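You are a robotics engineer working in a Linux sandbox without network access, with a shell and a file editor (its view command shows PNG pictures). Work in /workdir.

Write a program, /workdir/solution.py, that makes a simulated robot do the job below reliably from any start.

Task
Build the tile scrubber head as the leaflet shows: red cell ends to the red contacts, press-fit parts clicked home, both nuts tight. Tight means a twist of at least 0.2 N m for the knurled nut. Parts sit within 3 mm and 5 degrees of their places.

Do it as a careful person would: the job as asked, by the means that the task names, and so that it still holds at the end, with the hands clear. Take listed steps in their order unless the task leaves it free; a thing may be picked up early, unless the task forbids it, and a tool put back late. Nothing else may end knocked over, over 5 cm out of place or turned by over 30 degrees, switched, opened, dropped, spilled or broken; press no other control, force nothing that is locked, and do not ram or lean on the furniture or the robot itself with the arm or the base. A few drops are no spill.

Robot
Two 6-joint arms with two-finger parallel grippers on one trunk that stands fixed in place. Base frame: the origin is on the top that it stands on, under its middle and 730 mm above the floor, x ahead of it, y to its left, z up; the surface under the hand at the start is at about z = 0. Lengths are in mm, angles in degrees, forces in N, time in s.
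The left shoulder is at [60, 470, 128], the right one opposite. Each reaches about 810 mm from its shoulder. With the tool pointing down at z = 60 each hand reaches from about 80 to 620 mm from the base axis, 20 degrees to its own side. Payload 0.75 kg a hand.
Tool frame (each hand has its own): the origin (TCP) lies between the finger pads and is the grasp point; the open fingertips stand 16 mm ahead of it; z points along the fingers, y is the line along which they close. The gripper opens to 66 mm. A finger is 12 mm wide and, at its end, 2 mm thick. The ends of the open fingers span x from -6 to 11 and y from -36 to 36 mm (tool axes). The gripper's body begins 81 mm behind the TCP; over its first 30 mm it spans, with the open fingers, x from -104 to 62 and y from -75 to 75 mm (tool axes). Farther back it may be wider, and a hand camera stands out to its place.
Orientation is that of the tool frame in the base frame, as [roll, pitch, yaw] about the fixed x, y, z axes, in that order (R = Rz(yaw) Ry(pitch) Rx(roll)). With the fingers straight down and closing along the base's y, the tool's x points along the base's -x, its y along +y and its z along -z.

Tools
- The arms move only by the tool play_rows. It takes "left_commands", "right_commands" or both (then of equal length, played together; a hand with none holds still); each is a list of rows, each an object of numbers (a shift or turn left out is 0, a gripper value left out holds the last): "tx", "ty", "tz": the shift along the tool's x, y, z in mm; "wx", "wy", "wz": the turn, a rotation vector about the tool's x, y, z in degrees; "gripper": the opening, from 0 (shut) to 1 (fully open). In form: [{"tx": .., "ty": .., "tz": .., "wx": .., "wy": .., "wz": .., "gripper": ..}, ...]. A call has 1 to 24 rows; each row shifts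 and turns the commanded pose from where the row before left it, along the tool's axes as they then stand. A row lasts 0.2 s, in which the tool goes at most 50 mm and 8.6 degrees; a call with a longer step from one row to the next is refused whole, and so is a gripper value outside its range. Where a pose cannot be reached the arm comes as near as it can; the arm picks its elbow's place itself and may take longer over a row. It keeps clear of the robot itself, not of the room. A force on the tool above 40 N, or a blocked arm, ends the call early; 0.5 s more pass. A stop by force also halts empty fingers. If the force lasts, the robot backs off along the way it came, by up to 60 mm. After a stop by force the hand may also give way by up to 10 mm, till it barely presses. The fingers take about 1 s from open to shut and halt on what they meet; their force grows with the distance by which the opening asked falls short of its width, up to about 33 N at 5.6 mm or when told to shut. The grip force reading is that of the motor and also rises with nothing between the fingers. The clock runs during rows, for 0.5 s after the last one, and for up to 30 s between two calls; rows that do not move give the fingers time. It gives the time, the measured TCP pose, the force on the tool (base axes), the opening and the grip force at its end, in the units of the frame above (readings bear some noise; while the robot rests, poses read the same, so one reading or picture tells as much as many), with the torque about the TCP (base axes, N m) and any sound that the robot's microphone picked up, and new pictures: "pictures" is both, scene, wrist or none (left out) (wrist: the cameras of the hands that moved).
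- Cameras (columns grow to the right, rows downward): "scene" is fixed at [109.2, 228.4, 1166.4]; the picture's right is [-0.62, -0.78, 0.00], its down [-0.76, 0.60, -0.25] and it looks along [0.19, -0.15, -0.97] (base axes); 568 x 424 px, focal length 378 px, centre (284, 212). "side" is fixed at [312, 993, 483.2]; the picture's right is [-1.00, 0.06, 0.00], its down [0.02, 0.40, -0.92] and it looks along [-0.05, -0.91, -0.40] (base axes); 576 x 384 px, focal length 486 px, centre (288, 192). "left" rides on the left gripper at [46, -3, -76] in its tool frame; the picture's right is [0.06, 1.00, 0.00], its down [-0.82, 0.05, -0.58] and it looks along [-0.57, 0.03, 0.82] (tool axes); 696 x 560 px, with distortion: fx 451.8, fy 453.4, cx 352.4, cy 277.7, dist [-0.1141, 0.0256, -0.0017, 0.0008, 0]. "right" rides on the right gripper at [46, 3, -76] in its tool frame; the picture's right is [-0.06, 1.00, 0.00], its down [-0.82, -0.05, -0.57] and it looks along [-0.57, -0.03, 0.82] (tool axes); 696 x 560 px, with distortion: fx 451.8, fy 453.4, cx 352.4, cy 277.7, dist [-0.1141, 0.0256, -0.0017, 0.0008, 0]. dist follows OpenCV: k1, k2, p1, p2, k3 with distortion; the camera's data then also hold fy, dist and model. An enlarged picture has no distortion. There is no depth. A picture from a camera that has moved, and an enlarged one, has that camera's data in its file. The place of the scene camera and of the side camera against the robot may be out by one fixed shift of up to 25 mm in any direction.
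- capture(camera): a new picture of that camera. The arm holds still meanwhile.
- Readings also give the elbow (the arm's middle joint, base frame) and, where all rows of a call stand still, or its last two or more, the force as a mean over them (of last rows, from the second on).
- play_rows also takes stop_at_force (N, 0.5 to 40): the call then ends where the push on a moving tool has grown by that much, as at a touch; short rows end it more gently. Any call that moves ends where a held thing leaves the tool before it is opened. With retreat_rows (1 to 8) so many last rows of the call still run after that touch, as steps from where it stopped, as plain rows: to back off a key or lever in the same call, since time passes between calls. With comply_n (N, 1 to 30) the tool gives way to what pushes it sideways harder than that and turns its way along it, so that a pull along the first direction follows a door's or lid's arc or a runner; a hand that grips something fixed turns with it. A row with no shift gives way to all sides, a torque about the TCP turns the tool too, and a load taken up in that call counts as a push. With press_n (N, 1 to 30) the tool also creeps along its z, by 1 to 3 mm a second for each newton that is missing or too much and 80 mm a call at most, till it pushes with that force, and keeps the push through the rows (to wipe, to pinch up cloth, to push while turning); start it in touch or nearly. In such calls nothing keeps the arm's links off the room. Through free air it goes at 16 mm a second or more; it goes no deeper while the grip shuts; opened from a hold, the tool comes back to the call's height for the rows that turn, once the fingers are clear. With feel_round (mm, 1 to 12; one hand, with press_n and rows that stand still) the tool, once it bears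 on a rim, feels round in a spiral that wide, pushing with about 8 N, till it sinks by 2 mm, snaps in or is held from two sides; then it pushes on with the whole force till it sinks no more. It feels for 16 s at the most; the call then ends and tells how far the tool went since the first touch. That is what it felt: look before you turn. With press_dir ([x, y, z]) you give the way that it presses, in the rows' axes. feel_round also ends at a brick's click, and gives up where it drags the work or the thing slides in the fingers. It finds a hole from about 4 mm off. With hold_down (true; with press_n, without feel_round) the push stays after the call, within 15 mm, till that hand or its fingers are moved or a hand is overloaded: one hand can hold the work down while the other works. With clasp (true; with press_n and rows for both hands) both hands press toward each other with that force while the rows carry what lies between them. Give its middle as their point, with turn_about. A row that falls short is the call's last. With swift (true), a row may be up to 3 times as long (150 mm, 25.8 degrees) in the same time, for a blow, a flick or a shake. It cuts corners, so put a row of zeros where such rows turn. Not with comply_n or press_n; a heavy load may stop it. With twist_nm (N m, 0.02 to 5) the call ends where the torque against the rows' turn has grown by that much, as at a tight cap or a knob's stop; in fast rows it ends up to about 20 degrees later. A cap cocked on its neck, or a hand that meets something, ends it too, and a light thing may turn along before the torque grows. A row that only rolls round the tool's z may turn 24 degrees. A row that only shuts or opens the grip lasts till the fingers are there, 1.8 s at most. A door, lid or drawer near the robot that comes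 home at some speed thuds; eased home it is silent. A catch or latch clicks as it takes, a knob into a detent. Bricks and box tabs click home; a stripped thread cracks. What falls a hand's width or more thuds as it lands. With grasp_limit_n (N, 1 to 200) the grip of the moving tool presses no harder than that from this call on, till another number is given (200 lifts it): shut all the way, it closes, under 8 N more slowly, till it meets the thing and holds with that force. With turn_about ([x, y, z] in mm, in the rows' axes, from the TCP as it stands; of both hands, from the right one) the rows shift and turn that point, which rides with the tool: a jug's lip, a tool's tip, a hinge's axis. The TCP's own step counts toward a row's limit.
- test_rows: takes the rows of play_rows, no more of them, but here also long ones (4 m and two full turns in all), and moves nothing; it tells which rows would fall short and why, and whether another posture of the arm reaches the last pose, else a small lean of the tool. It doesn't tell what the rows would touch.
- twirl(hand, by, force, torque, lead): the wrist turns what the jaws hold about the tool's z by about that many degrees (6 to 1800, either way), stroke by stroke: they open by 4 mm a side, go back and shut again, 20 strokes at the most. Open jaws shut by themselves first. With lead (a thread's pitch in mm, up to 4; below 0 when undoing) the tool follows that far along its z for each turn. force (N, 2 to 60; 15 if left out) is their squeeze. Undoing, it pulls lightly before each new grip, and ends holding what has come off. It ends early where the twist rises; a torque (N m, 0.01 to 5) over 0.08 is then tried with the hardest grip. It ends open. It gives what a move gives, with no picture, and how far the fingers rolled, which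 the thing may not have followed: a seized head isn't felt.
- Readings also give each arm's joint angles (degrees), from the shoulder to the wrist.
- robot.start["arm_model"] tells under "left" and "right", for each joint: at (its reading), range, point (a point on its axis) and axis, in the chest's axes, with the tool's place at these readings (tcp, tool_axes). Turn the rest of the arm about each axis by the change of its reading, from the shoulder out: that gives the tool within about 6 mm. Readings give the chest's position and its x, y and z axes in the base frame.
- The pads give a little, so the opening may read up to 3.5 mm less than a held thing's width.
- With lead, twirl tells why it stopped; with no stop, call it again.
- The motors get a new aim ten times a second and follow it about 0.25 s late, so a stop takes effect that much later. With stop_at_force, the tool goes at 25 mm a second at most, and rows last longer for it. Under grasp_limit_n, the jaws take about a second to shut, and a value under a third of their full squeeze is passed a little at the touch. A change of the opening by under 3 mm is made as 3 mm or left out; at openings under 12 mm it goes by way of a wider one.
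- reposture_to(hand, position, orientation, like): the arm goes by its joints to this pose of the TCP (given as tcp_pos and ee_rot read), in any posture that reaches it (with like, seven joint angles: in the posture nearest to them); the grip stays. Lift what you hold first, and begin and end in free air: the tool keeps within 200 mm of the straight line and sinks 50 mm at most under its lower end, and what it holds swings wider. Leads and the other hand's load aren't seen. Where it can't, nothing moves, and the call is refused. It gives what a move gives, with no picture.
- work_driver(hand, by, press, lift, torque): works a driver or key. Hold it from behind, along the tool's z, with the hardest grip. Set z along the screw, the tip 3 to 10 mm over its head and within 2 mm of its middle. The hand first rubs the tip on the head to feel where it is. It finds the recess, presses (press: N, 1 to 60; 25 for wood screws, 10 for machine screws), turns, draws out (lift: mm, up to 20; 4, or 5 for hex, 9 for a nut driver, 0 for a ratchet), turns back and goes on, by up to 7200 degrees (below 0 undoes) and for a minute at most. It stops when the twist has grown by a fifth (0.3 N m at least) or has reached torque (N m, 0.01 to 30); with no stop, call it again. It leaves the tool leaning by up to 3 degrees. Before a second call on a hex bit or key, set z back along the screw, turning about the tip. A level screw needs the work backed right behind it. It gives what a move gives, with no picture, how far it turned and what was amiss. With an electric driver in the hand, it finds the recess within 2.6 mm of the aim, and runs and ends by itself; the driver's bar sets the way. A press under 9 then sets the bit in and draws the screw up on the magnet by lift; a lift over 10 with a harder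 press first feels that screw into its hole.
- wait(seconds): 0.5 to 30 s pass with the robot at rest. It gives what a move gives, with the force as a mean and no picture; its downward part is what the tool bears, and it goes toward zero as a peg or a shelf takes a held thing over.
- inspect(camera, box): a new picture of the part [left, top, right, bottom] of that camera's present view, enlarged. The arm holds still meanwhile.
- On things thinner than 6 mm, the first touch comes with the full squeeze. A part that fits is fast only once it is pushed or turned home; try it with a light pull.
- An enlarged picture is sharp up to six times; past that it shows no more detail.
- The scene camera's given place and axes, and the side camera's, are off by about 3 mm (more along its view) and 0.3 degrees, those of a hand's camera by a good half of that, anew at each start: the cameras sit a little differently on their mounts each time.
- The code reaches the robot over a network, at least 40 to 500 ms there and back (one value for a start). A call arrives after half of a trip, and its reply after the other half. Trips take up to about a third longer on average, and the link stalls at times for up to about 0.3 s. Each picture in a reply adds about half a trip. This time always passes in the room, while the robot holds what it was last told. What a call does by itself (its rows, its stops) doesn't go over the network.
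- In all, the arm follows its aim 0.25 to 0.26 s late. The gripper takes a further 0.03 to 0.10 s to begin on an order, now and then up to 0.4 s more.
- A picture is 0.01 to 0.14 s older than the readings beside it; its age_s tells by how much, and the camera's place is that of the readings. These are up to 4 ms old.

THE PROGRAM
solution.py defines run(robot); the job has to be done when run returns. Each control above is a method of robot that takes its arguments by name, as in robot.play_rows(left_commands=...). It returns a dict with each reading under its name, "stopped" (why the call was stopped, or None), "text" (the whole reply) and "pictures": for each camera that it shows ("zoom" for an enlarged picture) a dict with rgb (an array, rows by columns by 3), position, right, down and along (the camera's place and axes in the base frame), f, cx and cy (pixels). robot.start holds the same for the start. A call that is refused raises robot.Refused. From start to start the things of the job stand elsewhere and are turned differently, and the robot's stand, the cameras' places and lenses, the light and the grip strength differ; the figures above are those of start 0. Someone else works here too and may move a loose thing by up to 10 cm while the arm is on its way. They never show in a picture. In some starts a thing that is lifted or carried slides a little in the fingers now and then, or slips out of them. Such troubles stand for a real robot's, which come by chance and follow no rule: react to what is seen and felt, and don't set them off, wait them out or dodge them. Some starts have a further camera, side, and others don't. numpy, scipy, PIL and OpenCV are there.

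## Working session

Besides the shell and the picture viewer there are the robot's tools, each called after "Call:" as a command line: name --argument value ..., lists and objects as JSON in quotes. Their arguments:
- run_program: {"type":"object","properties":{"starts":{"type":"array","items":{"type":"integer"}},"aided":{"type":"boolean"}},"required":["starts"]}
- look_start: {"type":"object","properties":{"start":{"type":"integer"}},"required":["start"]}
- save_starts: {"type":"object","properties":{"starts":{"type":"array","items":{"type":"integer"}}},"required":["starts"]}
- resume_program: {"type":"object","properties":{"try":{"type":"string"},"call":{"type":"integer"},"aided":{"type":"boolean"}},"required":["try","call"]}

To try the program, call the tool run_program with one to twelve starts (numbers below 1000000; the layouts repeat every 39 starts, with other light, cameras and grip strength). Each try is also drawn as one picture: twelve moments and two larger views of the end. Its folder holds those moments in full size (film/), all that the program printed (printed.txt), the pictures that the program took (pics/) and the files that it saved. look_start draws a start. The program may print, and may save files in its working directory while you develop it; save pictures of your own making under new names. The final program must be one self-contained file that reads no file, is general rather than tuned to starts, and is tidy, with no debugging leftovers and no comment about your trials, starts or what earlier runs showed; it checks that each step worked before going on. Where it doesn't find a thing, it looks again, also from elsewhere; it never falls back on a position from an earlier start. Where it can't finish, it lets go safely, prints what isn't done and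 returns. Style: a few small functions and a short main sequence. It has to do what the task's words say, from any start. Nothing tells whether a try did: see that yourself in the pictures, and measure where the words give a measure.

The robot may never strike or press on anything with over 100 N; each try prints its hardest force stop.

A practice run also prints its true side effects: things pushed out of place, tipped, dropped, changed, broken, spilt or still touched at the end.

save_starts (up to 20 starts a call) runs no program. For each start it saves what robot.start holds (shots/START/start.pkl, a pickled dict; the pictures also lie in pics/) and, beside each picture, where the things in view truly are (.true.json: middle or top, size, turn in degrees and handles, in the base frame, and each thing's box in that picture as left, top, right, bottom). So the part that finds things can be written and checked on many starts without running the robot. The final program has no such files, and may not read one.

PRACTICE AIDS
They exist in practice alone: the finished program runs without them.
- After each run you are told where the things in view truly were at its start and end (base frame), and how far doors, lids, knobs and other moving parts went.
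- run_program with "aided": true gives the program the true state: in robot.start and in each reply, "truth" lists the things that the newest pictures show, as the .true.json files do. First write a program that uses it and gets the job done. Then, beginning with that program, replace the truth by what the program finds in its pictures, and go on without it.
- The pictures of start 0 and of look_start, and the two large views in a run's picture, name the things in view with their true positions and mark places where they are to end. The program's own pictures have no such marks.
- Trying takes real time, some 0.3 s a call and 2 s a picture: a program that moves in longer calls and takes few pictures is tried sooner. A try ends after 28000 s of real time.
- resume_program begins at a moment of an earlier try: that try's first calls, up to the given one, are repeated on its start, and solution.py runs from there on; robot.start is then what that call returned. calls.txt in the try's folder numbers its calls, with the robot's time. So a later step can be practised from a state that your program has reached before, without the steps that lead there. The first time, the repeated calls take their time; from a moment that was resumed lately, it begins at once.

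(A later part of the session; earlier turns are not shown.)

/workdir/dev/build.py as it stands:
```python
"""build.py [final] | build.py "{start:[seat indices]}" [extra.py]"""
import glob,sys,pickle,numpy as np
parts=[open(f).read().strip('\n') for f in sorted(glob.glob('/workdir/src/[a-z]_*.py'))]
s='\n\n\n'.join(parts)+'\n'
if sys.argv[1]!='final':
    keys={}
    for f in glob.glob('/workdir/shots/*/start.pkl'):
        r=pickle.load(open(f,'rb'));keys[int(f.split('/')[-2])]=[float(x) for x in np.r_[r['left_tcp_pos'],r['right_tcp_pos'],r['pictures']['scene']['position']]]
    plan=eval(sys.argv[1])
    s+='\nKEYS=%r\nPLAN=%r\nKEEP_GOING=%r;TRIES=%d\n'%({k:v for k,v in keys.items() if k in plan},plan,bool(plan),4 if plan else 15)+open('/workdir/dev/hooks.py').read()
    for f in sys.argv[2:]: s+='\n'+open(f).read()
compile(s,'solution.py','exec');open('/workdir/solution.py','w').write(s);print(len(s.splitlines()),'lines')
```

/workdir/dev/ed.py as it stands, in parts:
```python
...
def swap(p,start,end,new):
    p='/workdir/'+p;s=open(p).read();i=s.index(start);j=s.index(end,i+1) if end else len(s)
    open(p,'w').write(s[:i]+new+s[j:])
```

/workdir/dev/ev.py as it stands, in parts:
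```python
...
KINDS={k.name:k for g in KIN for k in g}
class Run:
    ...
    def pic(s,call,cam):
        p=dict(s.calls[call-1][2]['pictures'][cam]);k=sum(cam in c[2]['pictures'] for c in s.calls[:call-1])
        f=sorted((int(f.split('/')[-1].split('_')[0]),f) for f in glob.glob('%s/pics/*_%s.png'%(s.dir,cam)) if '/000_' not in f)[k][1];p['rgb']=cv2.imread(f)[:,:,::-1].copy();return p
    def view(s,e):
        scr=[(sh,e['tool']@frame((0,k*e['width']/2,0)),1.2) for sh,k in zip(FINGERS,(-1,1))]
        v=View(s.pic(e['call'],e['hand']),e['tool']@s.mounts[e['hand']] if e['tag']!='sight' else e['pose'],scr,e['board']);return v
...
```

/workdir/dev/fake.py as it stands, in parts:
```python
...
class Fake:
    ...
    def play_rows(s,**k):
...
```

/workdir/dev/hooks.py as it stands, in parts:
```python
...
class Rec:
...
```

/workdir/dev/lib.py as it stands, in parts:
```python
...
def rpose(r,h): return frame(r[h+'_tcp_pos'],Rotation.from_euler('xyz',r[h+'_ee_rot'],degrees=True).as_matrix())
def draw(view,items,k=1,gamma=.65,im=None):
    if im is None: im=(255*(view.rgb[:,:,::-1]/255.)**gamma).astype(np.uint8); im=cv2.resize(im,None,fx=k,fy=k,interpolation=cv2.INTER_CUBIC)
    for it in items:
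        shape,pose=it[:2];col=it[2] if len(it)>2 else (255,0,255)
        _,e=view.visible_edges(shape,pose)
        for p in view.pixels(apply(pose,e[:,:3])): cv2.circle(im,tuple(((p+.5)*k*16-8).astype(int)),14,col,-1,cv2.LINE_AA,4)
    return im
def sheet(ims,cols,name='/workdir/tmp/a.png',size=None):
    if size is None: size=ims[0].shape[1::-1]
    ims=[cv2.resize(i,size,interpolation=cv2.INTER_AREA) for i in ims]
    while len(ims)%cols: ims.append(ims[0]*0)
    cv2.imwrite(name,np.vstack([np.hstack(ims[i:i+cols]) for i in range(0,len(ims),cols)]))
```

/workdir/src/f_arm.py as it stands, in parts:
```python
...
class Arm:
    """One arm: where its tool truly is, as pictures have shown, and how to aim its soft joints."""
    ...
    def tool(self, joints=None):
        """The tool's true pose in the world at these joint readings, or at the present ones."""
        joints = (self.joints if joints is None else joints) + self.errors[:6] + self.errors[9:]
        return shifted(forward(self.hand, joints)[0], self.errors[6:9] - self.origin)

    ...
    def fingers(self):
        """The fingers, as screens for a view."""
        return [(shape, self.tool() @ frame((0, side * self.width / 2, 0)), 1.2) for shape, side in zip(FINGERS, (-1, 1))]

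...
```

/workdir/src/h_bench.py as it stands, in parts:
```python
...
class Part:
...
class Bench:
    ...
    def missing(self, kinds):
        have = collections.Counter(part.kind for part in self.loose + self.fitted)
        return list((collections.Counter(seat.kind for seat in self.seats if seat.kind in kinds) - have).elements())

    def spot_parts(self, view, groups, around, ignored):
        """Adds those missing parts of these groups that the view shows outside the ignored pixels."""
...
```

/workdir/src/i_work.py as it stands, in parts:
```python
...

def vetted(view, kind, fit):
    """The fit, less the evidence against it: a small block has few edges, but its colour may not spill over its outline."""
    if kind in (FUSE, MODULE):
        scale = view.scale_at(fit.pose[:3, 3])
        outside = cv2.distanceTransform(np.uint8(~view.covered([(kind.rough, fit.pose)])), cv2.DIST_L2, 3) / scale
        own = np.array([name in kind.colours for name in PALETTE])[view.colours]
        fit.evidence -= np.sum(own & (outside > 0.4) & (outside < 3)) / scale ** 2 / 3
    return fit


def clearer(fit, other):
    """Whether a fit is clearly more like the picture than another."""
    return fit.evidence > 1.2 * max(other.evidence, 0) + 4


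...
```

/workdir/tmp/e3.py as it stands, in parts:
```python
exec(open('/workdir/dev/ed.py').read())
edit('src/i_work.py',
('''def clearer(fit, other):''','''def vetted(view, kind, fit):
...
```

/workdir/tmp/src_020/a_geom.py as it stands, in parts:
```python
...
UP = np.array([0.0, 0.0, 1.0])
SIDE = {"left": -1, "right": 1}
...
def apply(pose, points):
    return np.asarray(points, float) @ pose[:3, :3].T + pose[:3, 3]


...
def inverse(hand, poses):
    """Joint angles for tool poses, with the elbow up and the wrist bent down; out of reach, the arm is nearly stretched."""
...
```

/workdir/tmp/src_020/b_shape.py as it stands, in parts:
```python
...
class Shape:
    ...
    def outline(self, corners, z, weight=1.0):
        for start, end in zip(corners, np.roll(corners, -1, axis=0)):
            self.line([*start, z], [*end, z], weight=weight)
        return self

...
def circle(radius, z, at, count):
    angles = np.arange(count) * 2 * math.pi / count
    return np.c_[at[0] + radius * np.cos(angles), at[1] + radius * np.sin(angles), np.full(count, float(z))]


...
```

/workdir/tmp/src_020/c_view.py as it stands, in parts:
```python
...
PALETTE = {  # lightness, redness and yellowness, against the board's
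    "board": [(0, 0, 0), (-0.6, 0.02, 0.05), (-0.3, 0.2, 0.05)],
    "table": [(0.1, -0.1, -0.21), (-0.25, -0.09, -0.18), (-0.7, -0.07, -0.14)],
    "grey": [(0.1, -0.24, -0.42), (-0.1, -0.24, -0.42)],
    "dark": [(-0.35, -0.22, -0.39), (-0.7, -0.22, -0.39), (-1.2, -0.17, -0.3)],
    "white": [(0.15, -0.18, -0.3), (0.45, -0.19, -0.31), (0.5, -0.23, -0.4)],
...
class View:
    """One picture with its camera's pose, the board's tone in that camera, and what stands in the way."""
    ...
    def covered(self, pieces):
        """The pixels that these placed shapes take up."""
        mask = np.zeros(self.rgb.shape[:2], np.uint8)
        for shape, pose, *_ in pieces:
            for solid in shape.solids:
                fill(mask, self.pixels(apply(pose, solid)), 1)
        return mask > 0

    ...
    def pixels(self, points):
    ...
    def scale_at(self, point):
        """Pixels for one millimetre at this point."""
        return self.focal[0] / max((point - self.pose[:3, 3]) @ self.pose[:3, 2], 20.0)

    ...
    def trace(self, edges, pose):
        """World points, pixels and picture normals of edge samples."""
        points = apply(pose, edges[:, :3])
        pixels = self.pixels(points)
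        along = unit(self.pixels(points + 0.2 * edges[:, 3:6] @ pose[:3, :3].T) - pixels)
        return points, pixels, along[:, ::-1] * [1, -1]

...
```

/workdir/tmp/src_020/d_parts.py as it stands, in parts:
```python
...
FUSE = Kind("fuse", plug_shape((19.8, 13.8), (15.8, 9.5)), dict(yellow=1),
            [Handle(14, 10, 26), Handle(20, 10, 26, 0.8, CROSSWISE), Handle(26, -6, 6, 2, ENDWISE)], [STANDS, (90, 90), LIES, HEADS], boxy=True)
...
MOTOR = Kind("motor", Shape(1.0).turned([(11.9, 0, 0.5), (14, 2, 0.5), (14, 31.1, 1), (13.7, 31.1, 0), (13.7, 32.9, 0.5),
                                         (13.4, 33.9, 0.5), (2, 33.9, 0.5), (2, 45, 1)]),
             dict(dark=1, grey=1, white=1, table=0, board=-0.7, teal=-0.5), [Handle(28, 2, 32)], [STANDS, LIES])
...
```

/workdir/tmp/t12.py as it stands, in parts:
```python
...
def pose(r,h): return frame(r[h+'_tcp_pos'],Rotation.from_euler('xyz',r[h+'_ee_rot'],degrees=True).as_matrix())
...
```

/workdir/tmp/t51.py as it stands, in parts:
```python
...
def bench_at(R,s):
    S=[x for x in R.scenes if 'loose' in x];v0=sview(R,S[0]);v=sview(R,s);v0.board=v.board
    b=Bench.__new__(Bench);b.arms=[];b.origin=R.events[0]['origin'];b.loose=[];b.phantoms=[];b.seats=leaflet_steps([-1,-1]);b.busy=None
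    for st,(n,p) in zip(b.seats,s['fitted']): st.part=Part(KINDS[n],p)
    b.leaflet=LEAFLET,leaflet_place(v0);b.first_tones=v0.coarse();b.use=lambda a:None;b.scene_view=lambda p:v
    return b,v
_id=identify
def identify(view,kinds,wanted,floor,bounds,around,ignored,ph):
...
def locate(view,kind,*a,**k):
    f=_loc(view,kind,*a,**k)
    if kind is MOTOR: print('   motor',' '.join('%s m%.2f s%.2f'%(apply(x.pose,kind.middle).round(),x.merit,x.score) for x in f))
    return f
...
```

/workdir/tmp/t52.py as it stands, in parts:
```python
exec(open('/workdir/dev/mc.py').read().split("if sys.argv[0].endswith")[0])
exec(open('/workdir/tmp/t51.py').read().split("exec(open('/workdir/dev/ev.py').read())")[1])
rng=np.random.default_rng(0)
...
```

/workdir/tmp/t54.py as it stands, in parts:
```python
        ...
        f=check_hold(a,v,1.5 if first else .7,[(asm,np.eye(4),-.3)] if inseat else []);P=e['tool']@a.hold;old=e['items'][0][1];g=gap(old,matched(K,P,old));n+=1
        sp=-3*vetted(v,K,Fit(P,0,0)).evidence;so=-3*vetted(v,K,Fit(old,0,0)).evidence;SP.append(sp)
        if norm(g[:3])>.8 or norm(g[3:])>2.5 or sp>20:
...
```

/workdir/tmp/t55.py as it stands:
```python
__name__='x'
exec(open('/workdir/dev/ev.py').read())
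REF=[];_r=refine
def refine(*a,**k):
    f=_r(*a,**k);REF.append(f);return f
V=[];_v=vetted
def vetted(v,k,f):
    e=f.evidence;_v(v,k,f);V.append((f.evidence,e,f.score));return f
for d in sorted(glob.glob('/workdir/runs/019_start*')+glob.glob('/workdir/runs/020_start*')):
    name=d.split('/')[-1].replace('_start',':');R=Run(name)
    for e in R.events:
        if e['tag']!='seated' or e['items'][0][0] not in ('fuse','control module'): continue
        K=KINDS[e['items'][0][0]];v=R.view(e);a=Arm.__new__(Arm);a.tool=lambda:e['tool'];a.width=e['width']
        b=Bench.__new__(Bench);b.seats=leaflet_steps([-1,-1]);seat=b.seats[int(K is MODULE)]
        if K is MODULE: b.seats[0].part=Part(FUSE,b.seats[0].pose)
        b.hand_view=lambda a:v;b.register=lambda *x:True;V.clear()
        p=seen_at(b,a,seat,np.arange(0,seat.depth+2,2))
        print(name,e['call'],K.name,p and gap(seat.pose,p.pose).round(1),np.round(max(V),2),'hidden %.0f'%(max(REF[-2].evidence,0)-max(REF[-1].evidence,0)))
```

View /workdir/tmp/a.png

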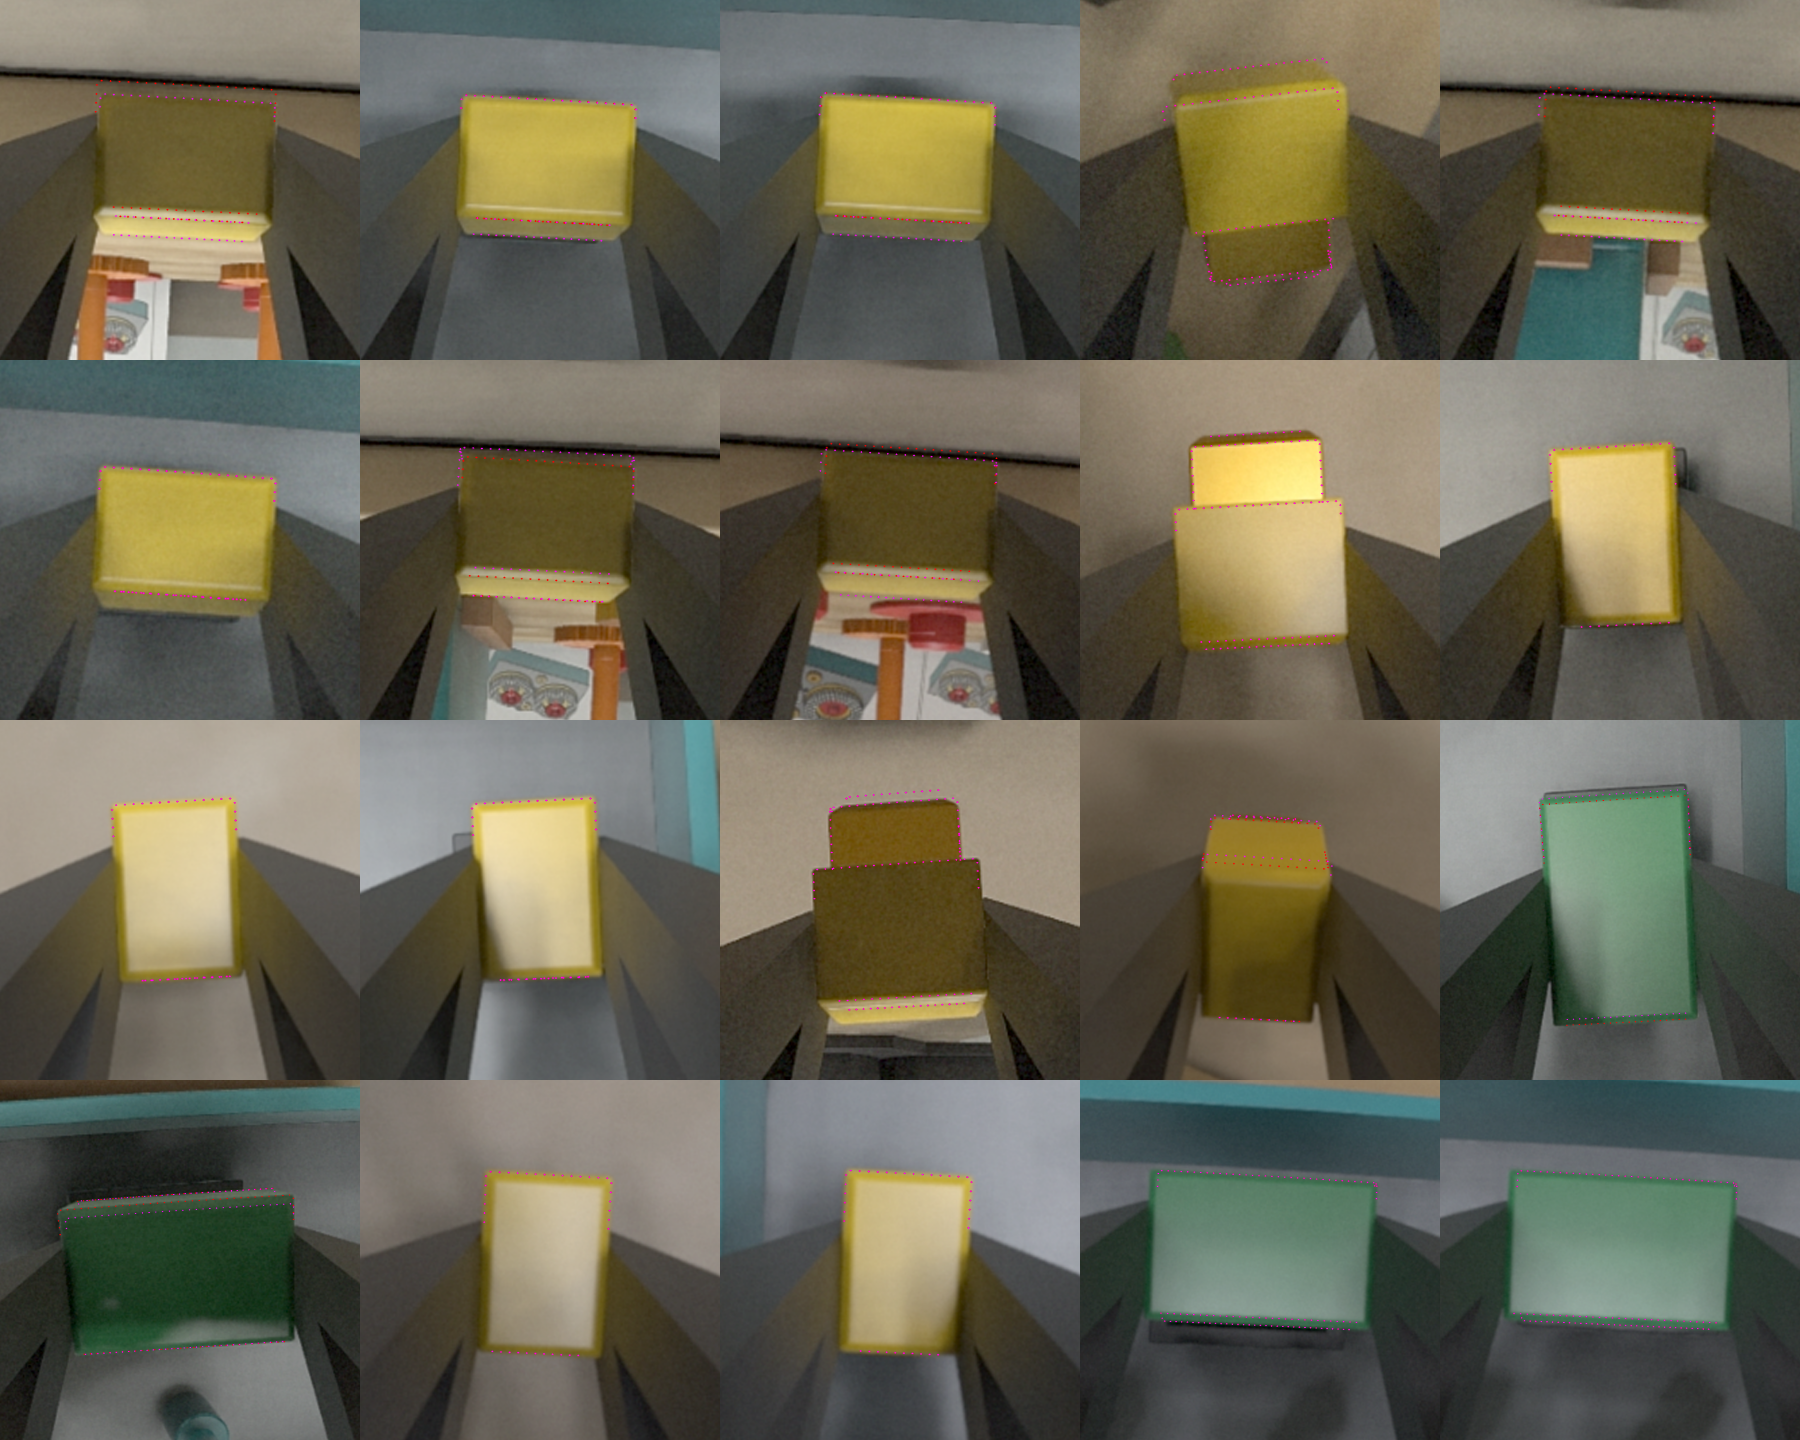

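```bash
cd /workdir && awk '$1>=43 && $1<=47' runs/020_start76/trace.txt | grep hold | cut -c1-150; awk '$1>=58 && $1<=62' runs/019_start36/trace.txt | grep hold | cut -c1-150;  awk '$1>=42 && $1<=50' runs/020_start40/trace.txt | grep hold | cut -c1-150
```

```text
  43  130.7   hold s0.76 e31 slid [-1.   0.1 -0.2  0.4 -0.2  0.2] at [-200.   147.5   14.5] ax [-57.1   4.6] F [ 2.5  3.  -9.1] w19.0
  45  138.7   hold s0.85 e38 slid [ 0.8 -0.1 -0.9 -0.1  1.   0.1] at [44.8 77.  48.1] ax [-1.6  1. ] F [-3.9  4.8  3.7] w19.0
  46  142.3   hold s0.85 e38 slid [ 0.  -0.  -0.1  0.  -0.1  0.1] at [43.8 78.2 34.8] ax [-0.9 -0.5] F [-2.6  3.3 10.9] w19.0
  47  144.5   hold s0.85 e38 slid [ 0.  -0.  -0.   0.1  0.1 -0. ] at [43.8 77.9 32.5] ax [-0.6  0. ] F [ 0.9 -3.7 16.7] w19.0
  58  187.4   hold s0.55 e15 slid [-0.6 -0.1 -0.7 -0.1 -2.2  0.2] at [-210.4  -24.7    3.7] ax [-2.2 -0.9] F [ 0.2  1.  -7.9] w12.7
  59  192.3   hold s0.63 e21 slid [ 0.5  0.   0.2  0.   1.9 -0.1] at [43.8 77.4 49.1] ax [-1.2  3. ] F [ 3.3 -5.   5.4] w12.7
  60  194.9   hold s0.64 e23 slid [ 0.2  0.  -0.8  0.1 -0.3 -0.3] at [43.3 78.  37.3] ax [-0.1 -0.2] F [-15.6  17.8  -3.7] w12.7
  61  197.6   hold s0.71 e24 slid [ 0.2  0.  -0.3 -0.   0.1  0.2] at [44.3 78.1 33.1] ax [ 0.1 -0.3] F [ 2.7 -2.6 11.1] w12.7
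  42  117.7   hold s0.80 e34 slid [ 2.8 -0.1  0.6 -0.1  4.8 -0.4] at [-202.   211.4   11.6] ax [-57.1   1.1] F [  0.5   0.9 -10.1] w18.9
  44  125.6   hold s0.85 e27 slid [-0.3  0.1  1.2  0.1  3.4  0.3] at [44.5 75.8 43.6] ax [-3.8  0.5] F [-7.6 13.2  0.8] w18.9
  45  128.0   hold s0.85 e26 slid [ 0.1  0.  -0.1  0.1 -0.  -0.2] at [42.6 78.7 39.1] ax [-0.   0.1] F [-11.7  16.8  -1.7] w18.9
  46  130.3   hold s0.87 e27 slid [ 0.  -0.  -0.1 -0.1  0.   0.2] at [44.6 77.  41.4] ax [-0.3  0.5] F [ 0.  -1.7  3.6] w18.9
  47  133.1   hold s0.85 e26 slid [-0.   0.   0.1  0.1  0.1 -0.2] at [43.5 78.8 35.3] ax [ 0.1 -0.2] F [-5.   5.7 11. ] w18.9
  48  135.1   hold s0.85 e27 slid [-0.   0.   0.  -0.1 -0.   0.3] at [44.5 78.4 35.2] ax [-0.8 -0.1] F [  4.4 -10.5  18.9] w18.9
  49  139.1   hold s0.86 e27 slid [ 0.  -0.  -0.  -0.1  0.   0. ] at [44.6 78.4 35.2] ax [-0.6  0.1] F [-6.7 12.4 10. ] w18.9
  50  141.3   hold s0.85 e26 slid [ 0.1  0.   0.  -0.   0.1 -0.1] at [45.7 77.1 34.8] ax [-0.7  0.7] F [-7.7 11.  11. ] w18.9
```

```bash
cd /workdir && python3 - <<'EOF'
exec(open('/workdir/dev/ed.py').read())
swap('src/i_work.py','def vetted(','def clearer(','''def vetted(arm, view, kind, fit):
    """The fit, less the evidence against it: the fuse has few edges, but its yellow may not spill over its outline."""
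    if kind is FUSE:
        scale = view.scale_at(fit.pose[:3, 3])
        outside = cv2.distanceTransform(np.uint8(~view.covered([(kind.rough, fit.pose)])), cv2.DIST_L2, 3) / scale
        yellow = (view.colours == list(PALETTE).index("yellow")) & ~view.covered(arm.fingers())
        fit.evidence -= np.sum(yellow & (outside > 0.4) & (outside < 3)) / scale ** 2 / 3
    return fit


''')
s=open('/workdir/src/i_work.py').read().replace('vetted(view, kind,','vetted(arm, view, kind,');open('/workdir/src/i_work.py','w').write(s)
EOF
sed -i 's/vetted(v,K,/vetted(a,v,K,/g' tmp/t54.py; sed -i 's/def vetted(v,k,f)/def vetted(a,v,k,f)/; s/_v(v,k,f)/_v(a,v,k,f)/' tmp/t55.py
(timeout 570 python3 tmp/t55.py > tmp/o55.txt 2>&1; timeout 570 python3 tmp/t54.py 019 > tmp/o19.txt 2>&1 ) & timeout 570 python3 tmp/t54.py 020 2>&1 | cut -c1-200 | tail -20; wait; cut -c1-200 tmp/o19.txt | tail -20; grep -v "020:45 [123].. " tmp/o55.txt | grep fuse | cut -c1-150
```

```text
0 020:40 42 fuse first [ 2.   0.1  3.2  0.  -5.3 -0.2] spill 46 -> -0 s0.80
1 020:40 44 fuse  [-3.6  0.3  1.3  0.8  7.6  0.1] spill 3 -> -0 s0.86
2 020:45 42 fuse first [-3.6  0.   4.  -0.3 -5.   0.6] spill 54 -> 1 s0.79
3 020:78 41 fuse first [-3.4 -0.2  4.7  0.4 -6.8  0.5] spill 53 -> -0 s0.70
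90 [0.   0.42 9.02]
0 019:36 44 fuse  [-0.  0. -0. -0.  0. -0.] spill 24 -> 24 s0.71
1 019:39 430 control module  [ 0.8 -0.7 -3.3  1.2 -4.5  0.8] spill 0 -> 0 s0.74
91 [0.   0.35 5.65]
019:32 75 fuse [ 0.1 -0.1 -1.5 -0.3  0.3  0.5] [22.8  33.33  0.74] hidden -2
020:40 58 fuse None [-10.67  16.48   0.51] hidden -4
020:40 103 fuse None [-7.27 11.64  0.31] hidden 5
020:45 58 fuse None [-14.83  12.02   0.46] hidden -6
020:50 50 fuse [ 0.1  0.1  4.1  0.   0.3 -0.2] [39.05 39.05  0.72] hidden -4
```

```bash
cd /workdir && cat dev/x_tamp.py | cut -c1-220 | head -30; sed -n 93,100p runs/020_start42/calls.txt | cut -c1-120
```

```text
_press=Arm.press
Arm.press=lambda a: None if a.load and START[0] in (3,5) else _press(a)
93 216.8 s inspect
94 216.8 s inspect
95 216.9 s inspect
96 237.9 s play_rows
97 239.0 s play_rows
98 244.0 s play_rows
99 251.0 s play_rows
100 256.1 s play_rows
```

```bash
cd /workdir && cat > dev/x_resume.py <<'EOF'
_run2=run
def run(robot):
    r=Rec(robot);r.start=robot.play_rows(left_commands=[{'tz':0.}],right_commands=[{'tz':0.}],pictures='both');_run2(r)
_p2=persist
def persist(bench,step,*d,**k):
    if step is fit_part:
        i=bench.seats.index(d[0])
        if i<2:
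            d[0].part=Part(d[0].kind,d[0].pose);bench.loose=[p for p in bench.loose if p.kind is not d[0].kind];return True
        if i>2: return True
    return _p2(bench,step,*d,**k)
TRIES=6
EOF
python3 dev/build.py "{}" dev/x_resume.py; cp -r src tmp/src_021
```

```text
2315 lines
```

Call:
resume_program --try "020_start42" --call 95

```text
start 42: the program ran to its end; ended at 880 s after 276 calls; force stops 1, the hardest at 40 N; side effects: none; picture: runs/021_start42/film.png
truly, at the start (base frame, mm): sole plate middle [247.0, 332.0, 29.0], turned -100.0 degrees; idler gear middle [455.0, 340.0, 25.0], turned -90.0 degrees; drive gear middle [458.0, 180.0, 42.0], turned -90.0 degrees; driving disc middle [325.0, -210.0, 25.0], turned -90.0 degrees; brush ring middle [475.0, -210.0, 32.0], turned -90.0 degrees; idler gear middle [450.0, 447.0, 25.0], turned -136.0 degrees; drive gear middle [458.0, 263.0, 42.0], turned -90.0 degrees; driving disc middle [348.0, -357.0, 25.0], turned 0.0 degrees; brush ring middle [507.0, -349.0, 32.0], turned -113.0 degrees; motor middle [544.0, 339.0, 31.0], turned 155.0 degrees; pinion middle [547.0, 378.0, 25.0], turned 5.0 degrees; control module middle [525.0, -65.0, 30.0], turned -90.0 degrees; fuse middle [529.0, -18.0, 24.0], turned -144.0 degrees; battery cell middle [272.0, 65.0, 30.0], turned -90.0 degrees; knurled nut middle [289.0, 156.0, 24.0], turned 56.0 degrees; brush lock middle [532.0, 185.0, 25.0], turned -90.0 degrees
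truly, at the end (base frame, mm): sole plate middle [247.0, 332.0, 29.0], turned -100.0 degrees; idler gear middle [455.0, 340.0, 25.0], turned -90.0 degrees; drive gear middle [458.0, 180.0, 42.0], turned -90.0 degrees; driving disc middle [325.0, -210.0, 25.0], turned -90.0 degrees; brush ring middle [475.0, -210.0, 32.0], turned -90.0 degrees; idler gear middle [450.0, 447.0, 25.0], turned -136.0 degrees; drive gear middle [458.0, 263.0, 42.0], turned -90.0 degrees; driving disc middle [348.0, -357.0, 25.0], turned 0.0 degrees; brush ring middle [507.0, -349.0, 32.0], turned -113.0 degrees; motor middle [624.0, 288.0, 14.0], turned -113.0 degrees; pinion middle [547.0, 378.0, 25.0], turned 5.0 degrees; control module middle [438.0, -50.0, 57.0], turned -90.0 degrees; fuse middle [439.0, 83.0, 57.0], turned 90.0 degrees; battery cell middle [272.0, 65.0, 30.0], turned -90.0 degrees; knurled nut middle [289.0, 156.0, 24.0], turned 56.0 degrees; brush lock middle [532.0, 185.0, 25.0], turned -90.0 degrees
Setback: the part is not where it was seen
Setback: no hand can look at the place
Setback: the part is nowhere to be seen
Setback: no hand can look at the place
Setback: no hand can look at the place
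Setback: the part is not where it was seen
Not done: motor, cell, cell, idler gear, idler gear, pinion, drive gear, drive gear, sole plate, knurled nut, knurled nut, driving disc, driving disc, brush ring, brush ring, brush lock, brush lock
```

```bash
cd /workdir; cut -c1-200 runs/021_start42/trace.txt | grep -v register | head -90
```

```text
  34  219.6 survey origin [392.2   6.9  17. ] missing ['control module', 'motor', 'fuse'] inside [] scene moved False
  56  278.7 PART 2 motor cpu 21
  86  283.2 survey origin [392.2   6.9  17. ] missing ['motor'] inside [] scene moved [ 0. -0. -0. -0. -0.  0.]
  90  305.7 overlook [0. 0. 0.] 280 left
  92  310.5 overlook [0. 0. 0.] 280 left
  94  317.9 overlook [-100.  520.    0.] 280 left
  96  323.4 overlook [ 80. 500.   0.] 280 left
  98  328.2 overlook [ 90. 260.   0.] 280 left
 100  333.1 overlook [-150.  260.    0.] 280 left
 102  338.8 overlook [-200.    0.    0.] 280 left
 106  351.1   sight motor False T m0.02 s0.45 tilt 108 [-56.  103.6  66. ] moved [0. 0. 0.] turned 0 arm [ 0.7 -1.1  0.1 -0.2 -0.   0. ]
 106  351.1 SETBACK in approach the part is not where it was seen
 108  361.3   let go 74 w65.5
 146  373.4 survey origin [392.2   6.9  17. ] missing ['motor'] inside [] scene moved [ 0.  0. -0. -0. -0. -0.]
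 146  373.4 PART 2 motor cpu 82
 150  395.5 overlook [26.9 18.  27.2] 190 left
 150  395.5   UNSEEN s0.13 e-23 [-0.2  0.4 18.3  1.3  0.4  0. ]
 182  403.4 survey origin [392.2   6.9  17. ] missing ['motor'] inside [] scene moved [ 0. -0. -0. -0. -0.  0.]
 184  423.2 overlook [-53.8 110.9   0. ] 280 left
 186  428.8 overlook [0. 0. 0.] 280 left
 186  428.8 SETBACK in overlook no hand can look at the place
 188  440.7   let go 74 w65.5
 224  449.1 survey origin [392.2   6.9  17. ] missing ['motor'] inside [] scene moved [ 0. -0. -0. -0. -0. -0.]
 224  449.1 PART 2 motor cpu 125
 228  472.5 overlook [26.9 18.  27.2] 190 left
 228  472.5   UNSEEN s0.17 e-14 [-0.1  0.1 18.3 -2.2  0.7 -0. ]
 260  480.3 survey origin [392.2   6.9  17. ] missing ['motor'] inside [] scene moved [ 0. -0. -0. -0. -0. -0.]
 262  502.1 overlook [-51.7  71.3   0. ] 280 left
 264  507.9 overlook [0. 0. 0.] 280 left
 266  515.6 overlook [-100.  520.    0.] 280 left
 268  520.6 overlook [ 80. 500.   0.] 280 left
 270  525.4 overlook [ 90. 260.   0.] 280 left
 272  530.0 overlook [-150.  260.    0.] 280 left
 274  535.8 overlook [-200.    0.    0.] 280 left
 276  540.5 overlook [120. -20.   0.] 280 left
 282  555.6 overlook [-150. -260.    0.] 280 right
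 284  560.7 overlook [  90. -260.    0.] 280 right
 286  564.6 overlook [  80. -480.    0.] 280 right
 288  569.5 overlook [-100. -500.    0.] 280 right
 290  576.2 overlook [-290. -180.    0.] 280 right
 294  587.1 overlook [-290.  180.    0.] 280 left
 294  587.1 SETBACK in find the part is nowhere to be seen
 296  592.7   let go 74 w65.5
 332  599.7 survey origin [392.2   6.9  17. ] missing ['motor'] inside [] scene moved [ 0. -0. -0. -0. -0. -0.]
 332  599.7 PART 2 motor cpu 195
 336  623.1 overlook [26.9 18.  27.2] 190 left
 336  623.1   UNSEEN s0.15 e-19 [-0.1  0.3 18.7 -0.8 -0.8  0. ]
 368  630.9 survey origin [392.2   6.9  17. ] missing ['motor'] inside [] scene moved [ 0.  0. -0. -0. -0. -0.]
 370  651.7 overlook [-296.7  218.5    0. ] 280 left
 372  657.1 overlook [0. 0. 0.] 280 left
 372  657.1 SETBACK in overlook no hand can look at the place
 374  669.4   let go 74 w65.5
 412  678.8 survey origin [392.2   6.9  17. ] missing ['motor'] inside [] scene moved [ 0. -0. -0. -0. -0. -0.]
 412  678.8 PART 2 motor cpu 240
 416  702.5 overlook [26.9 18.  27.2] 190 left
 416  702.5   UNSEEN s0.15 e-21 [-0.1  0.1 18.1 -1.6  1.4  0. ]
 448  710.6 survey origin [392.2   6.9  17. ] missing ['motor'] inside [] scene moved [ 0. -0. -0. -0. -0. -0.]
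 450  732.5 overlook [-51.2  71.    0. ] 280 left
 452  738.2 overlook [0. 0. 0.] 280 left
 452  738.2 SETBACK in overlook no hand can look at the place
 454  751.4   let go 74 w65.5
 492  760.9 survey origin [392.2   6.9  17. ] missing ['motor'] inside [] scene moved [ 0. -0. -0. -0. -0. -0.]
 492  760.9 PART 2 motor cpu 286
 496  783.7 overlook [26.9 18.  27.2] 190 left
 496  783.7   UNSEEN s0.16 e-14 [-0.1  0.2 18.4 -2.6  1.3  0. ]
 528  791.7 survey origin [392.2   6.9  17. ] missing ['motor'] inside [] scene moved [ 0.  0. -0. -0. -0. -0.]
 530  813.0 overlook [-52.3  72.3   0. ] 280 left
 532  818.7 overlook [0. 0. 0.] 280 left
 534  826.2 overlook [-100.  520.    0.] 280 left
 536  831.3 overlook [ 80. 500.   0.] 280 left
 538  836.5 overlook [ 90. 260.   0.] 280 left
 540  841.6 overlook [-150.  260.    0.] 280 left
 542  847.6 overlook [-200.    0.    0.] 280 left
 546  861.1   sight motor False T m0.57 s0.46 tilt 95 [-42.9 -61.9  49.9] moved [0. 0. 0.] turned 0 arm [ 1.1 -0.9  0.1 -0.1 -0.2  0.2]
 546  861.1 SETBACK in approach the part is not where it was seen
 546  861.1 GAVE UP
 550  880.5 END cpu 338 wall 2205 [[[-0.14, -2.09, -0.65, -0.02, -0.33, -0.14], [0.22, -0.43, 0.05, 0.2, 0.21, 0.04]], [[-0.18, -2.34, -0.79, -0.06, -0.17, -0.21], [0.12, -0.07, 0.08, 0.16, 0.26, 0.1]
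```

```bash
cd /workdir && cat > tmp/t56.py <<'EOF'
exec(open('/workdir/tmp/t51.py').read().split("_id=identify")[0])
R=Run('021:42');calls=R.calls[::2]
lines=[l.split() for l in open(R.dir+'/trace.txt') if ' overlook [' in l and ' 280 ' in l]
files={h:[f for _,f in sorted((int(f.split('/')[-1].split('_')[0]),f) for f in glob.glob('%s/pics/*_%s.png'%(R.dir,h)))] for h in SIDE}
print({h:(len(files[h]),sum(h in c[2]['pictures'] for c in calls)) for h in SIDE})
def hview(call,h):
    i=call//2-1;r=calls[i][2];p=dict(r['pictures'][h]);k=sum(h in c[2]['pictures'] for c in calls[i:])
    p['rgb']=cv2.imread(files[h][-k])[:,:,::-1].copy()
    e=min((e for e in R.events if e['hand']==h),key=lambda e:abs(e['call']-call))
    a=Arm.__new__(Arm);a.hand=h;a.errors=np.r_[e['errors'][:9],np.zeros(6)];a.origin=e['origin'];a.joints=inverse(h,rpose(r,h));a.width=66
    board=[x['board'] for x in R.events if x['hand']==h and x['board'] is not None][-1]
    return View(p,a.tool()@R.mounts[h],a.fingers(),board)
S=[x for x in R.scenes if 'loose' in x];s=S[1]
_loc=locate;F=[]
def locate(view,kind,*a,**k):
    f=_loc(view,kind,*a,**k);F[:]=f;return f
if sys.argv[0].endswith('t56.py'):
  ims=[];b,v0=bench_at(R,s);loose=[Part(KINDS[n],p) for n,p in s['loose']]
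  for l in lines:
    call,h=int(l[0]),l[-1]
    if sys.argv[1:] and str(call) not in sys.argv: continue
    v=hview(call,h);b.loose=list(loose);b.spot_parts(v,[[MOTOR]],apply(v.pose,280*UP),False)
    print(call,' '.join(l[3:-2]),'FOUND' if not b.missing([MOTOR]) else '',' '.join('%s m%.2f s%.2f'%(apply(x.pose,MOTOR.middle).round(),x.merit,x.score) for x in F),flush=True)
    im=draw(v,[(MOTOR.shape,x.pose) for x in F]);cv2.circle(im,tuple(v.pixels(np.array([231,281,-3.])).astype(int).tolist()),30,(0,255,0),1);cv2.putText(im,str(call),(5,30),0,1,(0,0,255),2);ims.append(im)
  sheet(ims,3,size=(600,483))
EOF
timeout 550 python3 tmp/t56.py 92 96 98 102 186 276 290 294 372 2>&1 | tail -12 | cut -c1-260
```

```text
{'left': (45, 44), 'right': (9, 8)}
92 [0. 0. 0.]  [197. -52.  -2.] m0.44 s0.27 [ 23. -87.  39.] m0.39 s0.29 [43. 43. 44.] m0.30 s0.19 [-54. 102.  50.] m0.29 s0.24
96 [ 80. 500. 0.]  [197. 372.   5.] m0.51 s0.35 [253. 486.  -7.] m0.47 s0.36 [281. 342.  -4.] m0.46 s0.35 [-54. 464.  17.] m0.06 s0.21
98 [ 90. 260. 0.]  [202. 229.  -4.] m0.57 s0.33 [199.  10.  -7.] m0.55 s0.29 [231. 273.  -9.] m0.50 s0.30 [191. 158.  -6.] m0.38 s0.25
102 [-200. 0. 0.] FOUND [-53. 104.  63.] m0.94 s0.81 [-44. -63.  52.] m0.80 s0.73 [-289.   38.   -6.] m-0.13 s0.02 [-294.  -36.   -6.] m-0.29 s0.02
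186 [0. 0. 0.]  [-45. 103.  52.] m0.41 s0.34 [199. -37.  -3.] m0.36 s0.24 [45. 44. 42.] m0.30 s0.20 [ 22. -77.  45.] m0.27 s0.23
276 [120. -20. 0.]  [190. 137.  12.] m0.56 s0.37 [ 52. 103.  37.] m0.46 s0.30 [188.  16.   3.] m0.38 s0.28 [38. -9. 47.] m0.35 s0.26
290 [-290. -180. 0.]  [-403.   28.   -0.] m0.61 s0.29 [-380. -196.   -4.] m-0.14 s0.02 [-389. -239.   -2.] m-0.19 s0.03 [-356. -141.   -4.] m-0.20 s0.01
294 [-290. 180. 0.]  [-381.  235.   -4.] m-0.03 s0.02 [-380.  168.   -4.] m-0.14 s0.02 [-251.  255.    5.] m-0.22 s0.11 [-186.  187.   -3.] m-0.26 s0.06
372 [0. 0. 0.] FOUND [-51.  94.  49.] m0.47 s0.29 [191. -28.  12.] m0.74 s0.44 [ 22. -85.  39.] m0.41 s0.28 [44. 43. 41.] m0.34 s0.20
```

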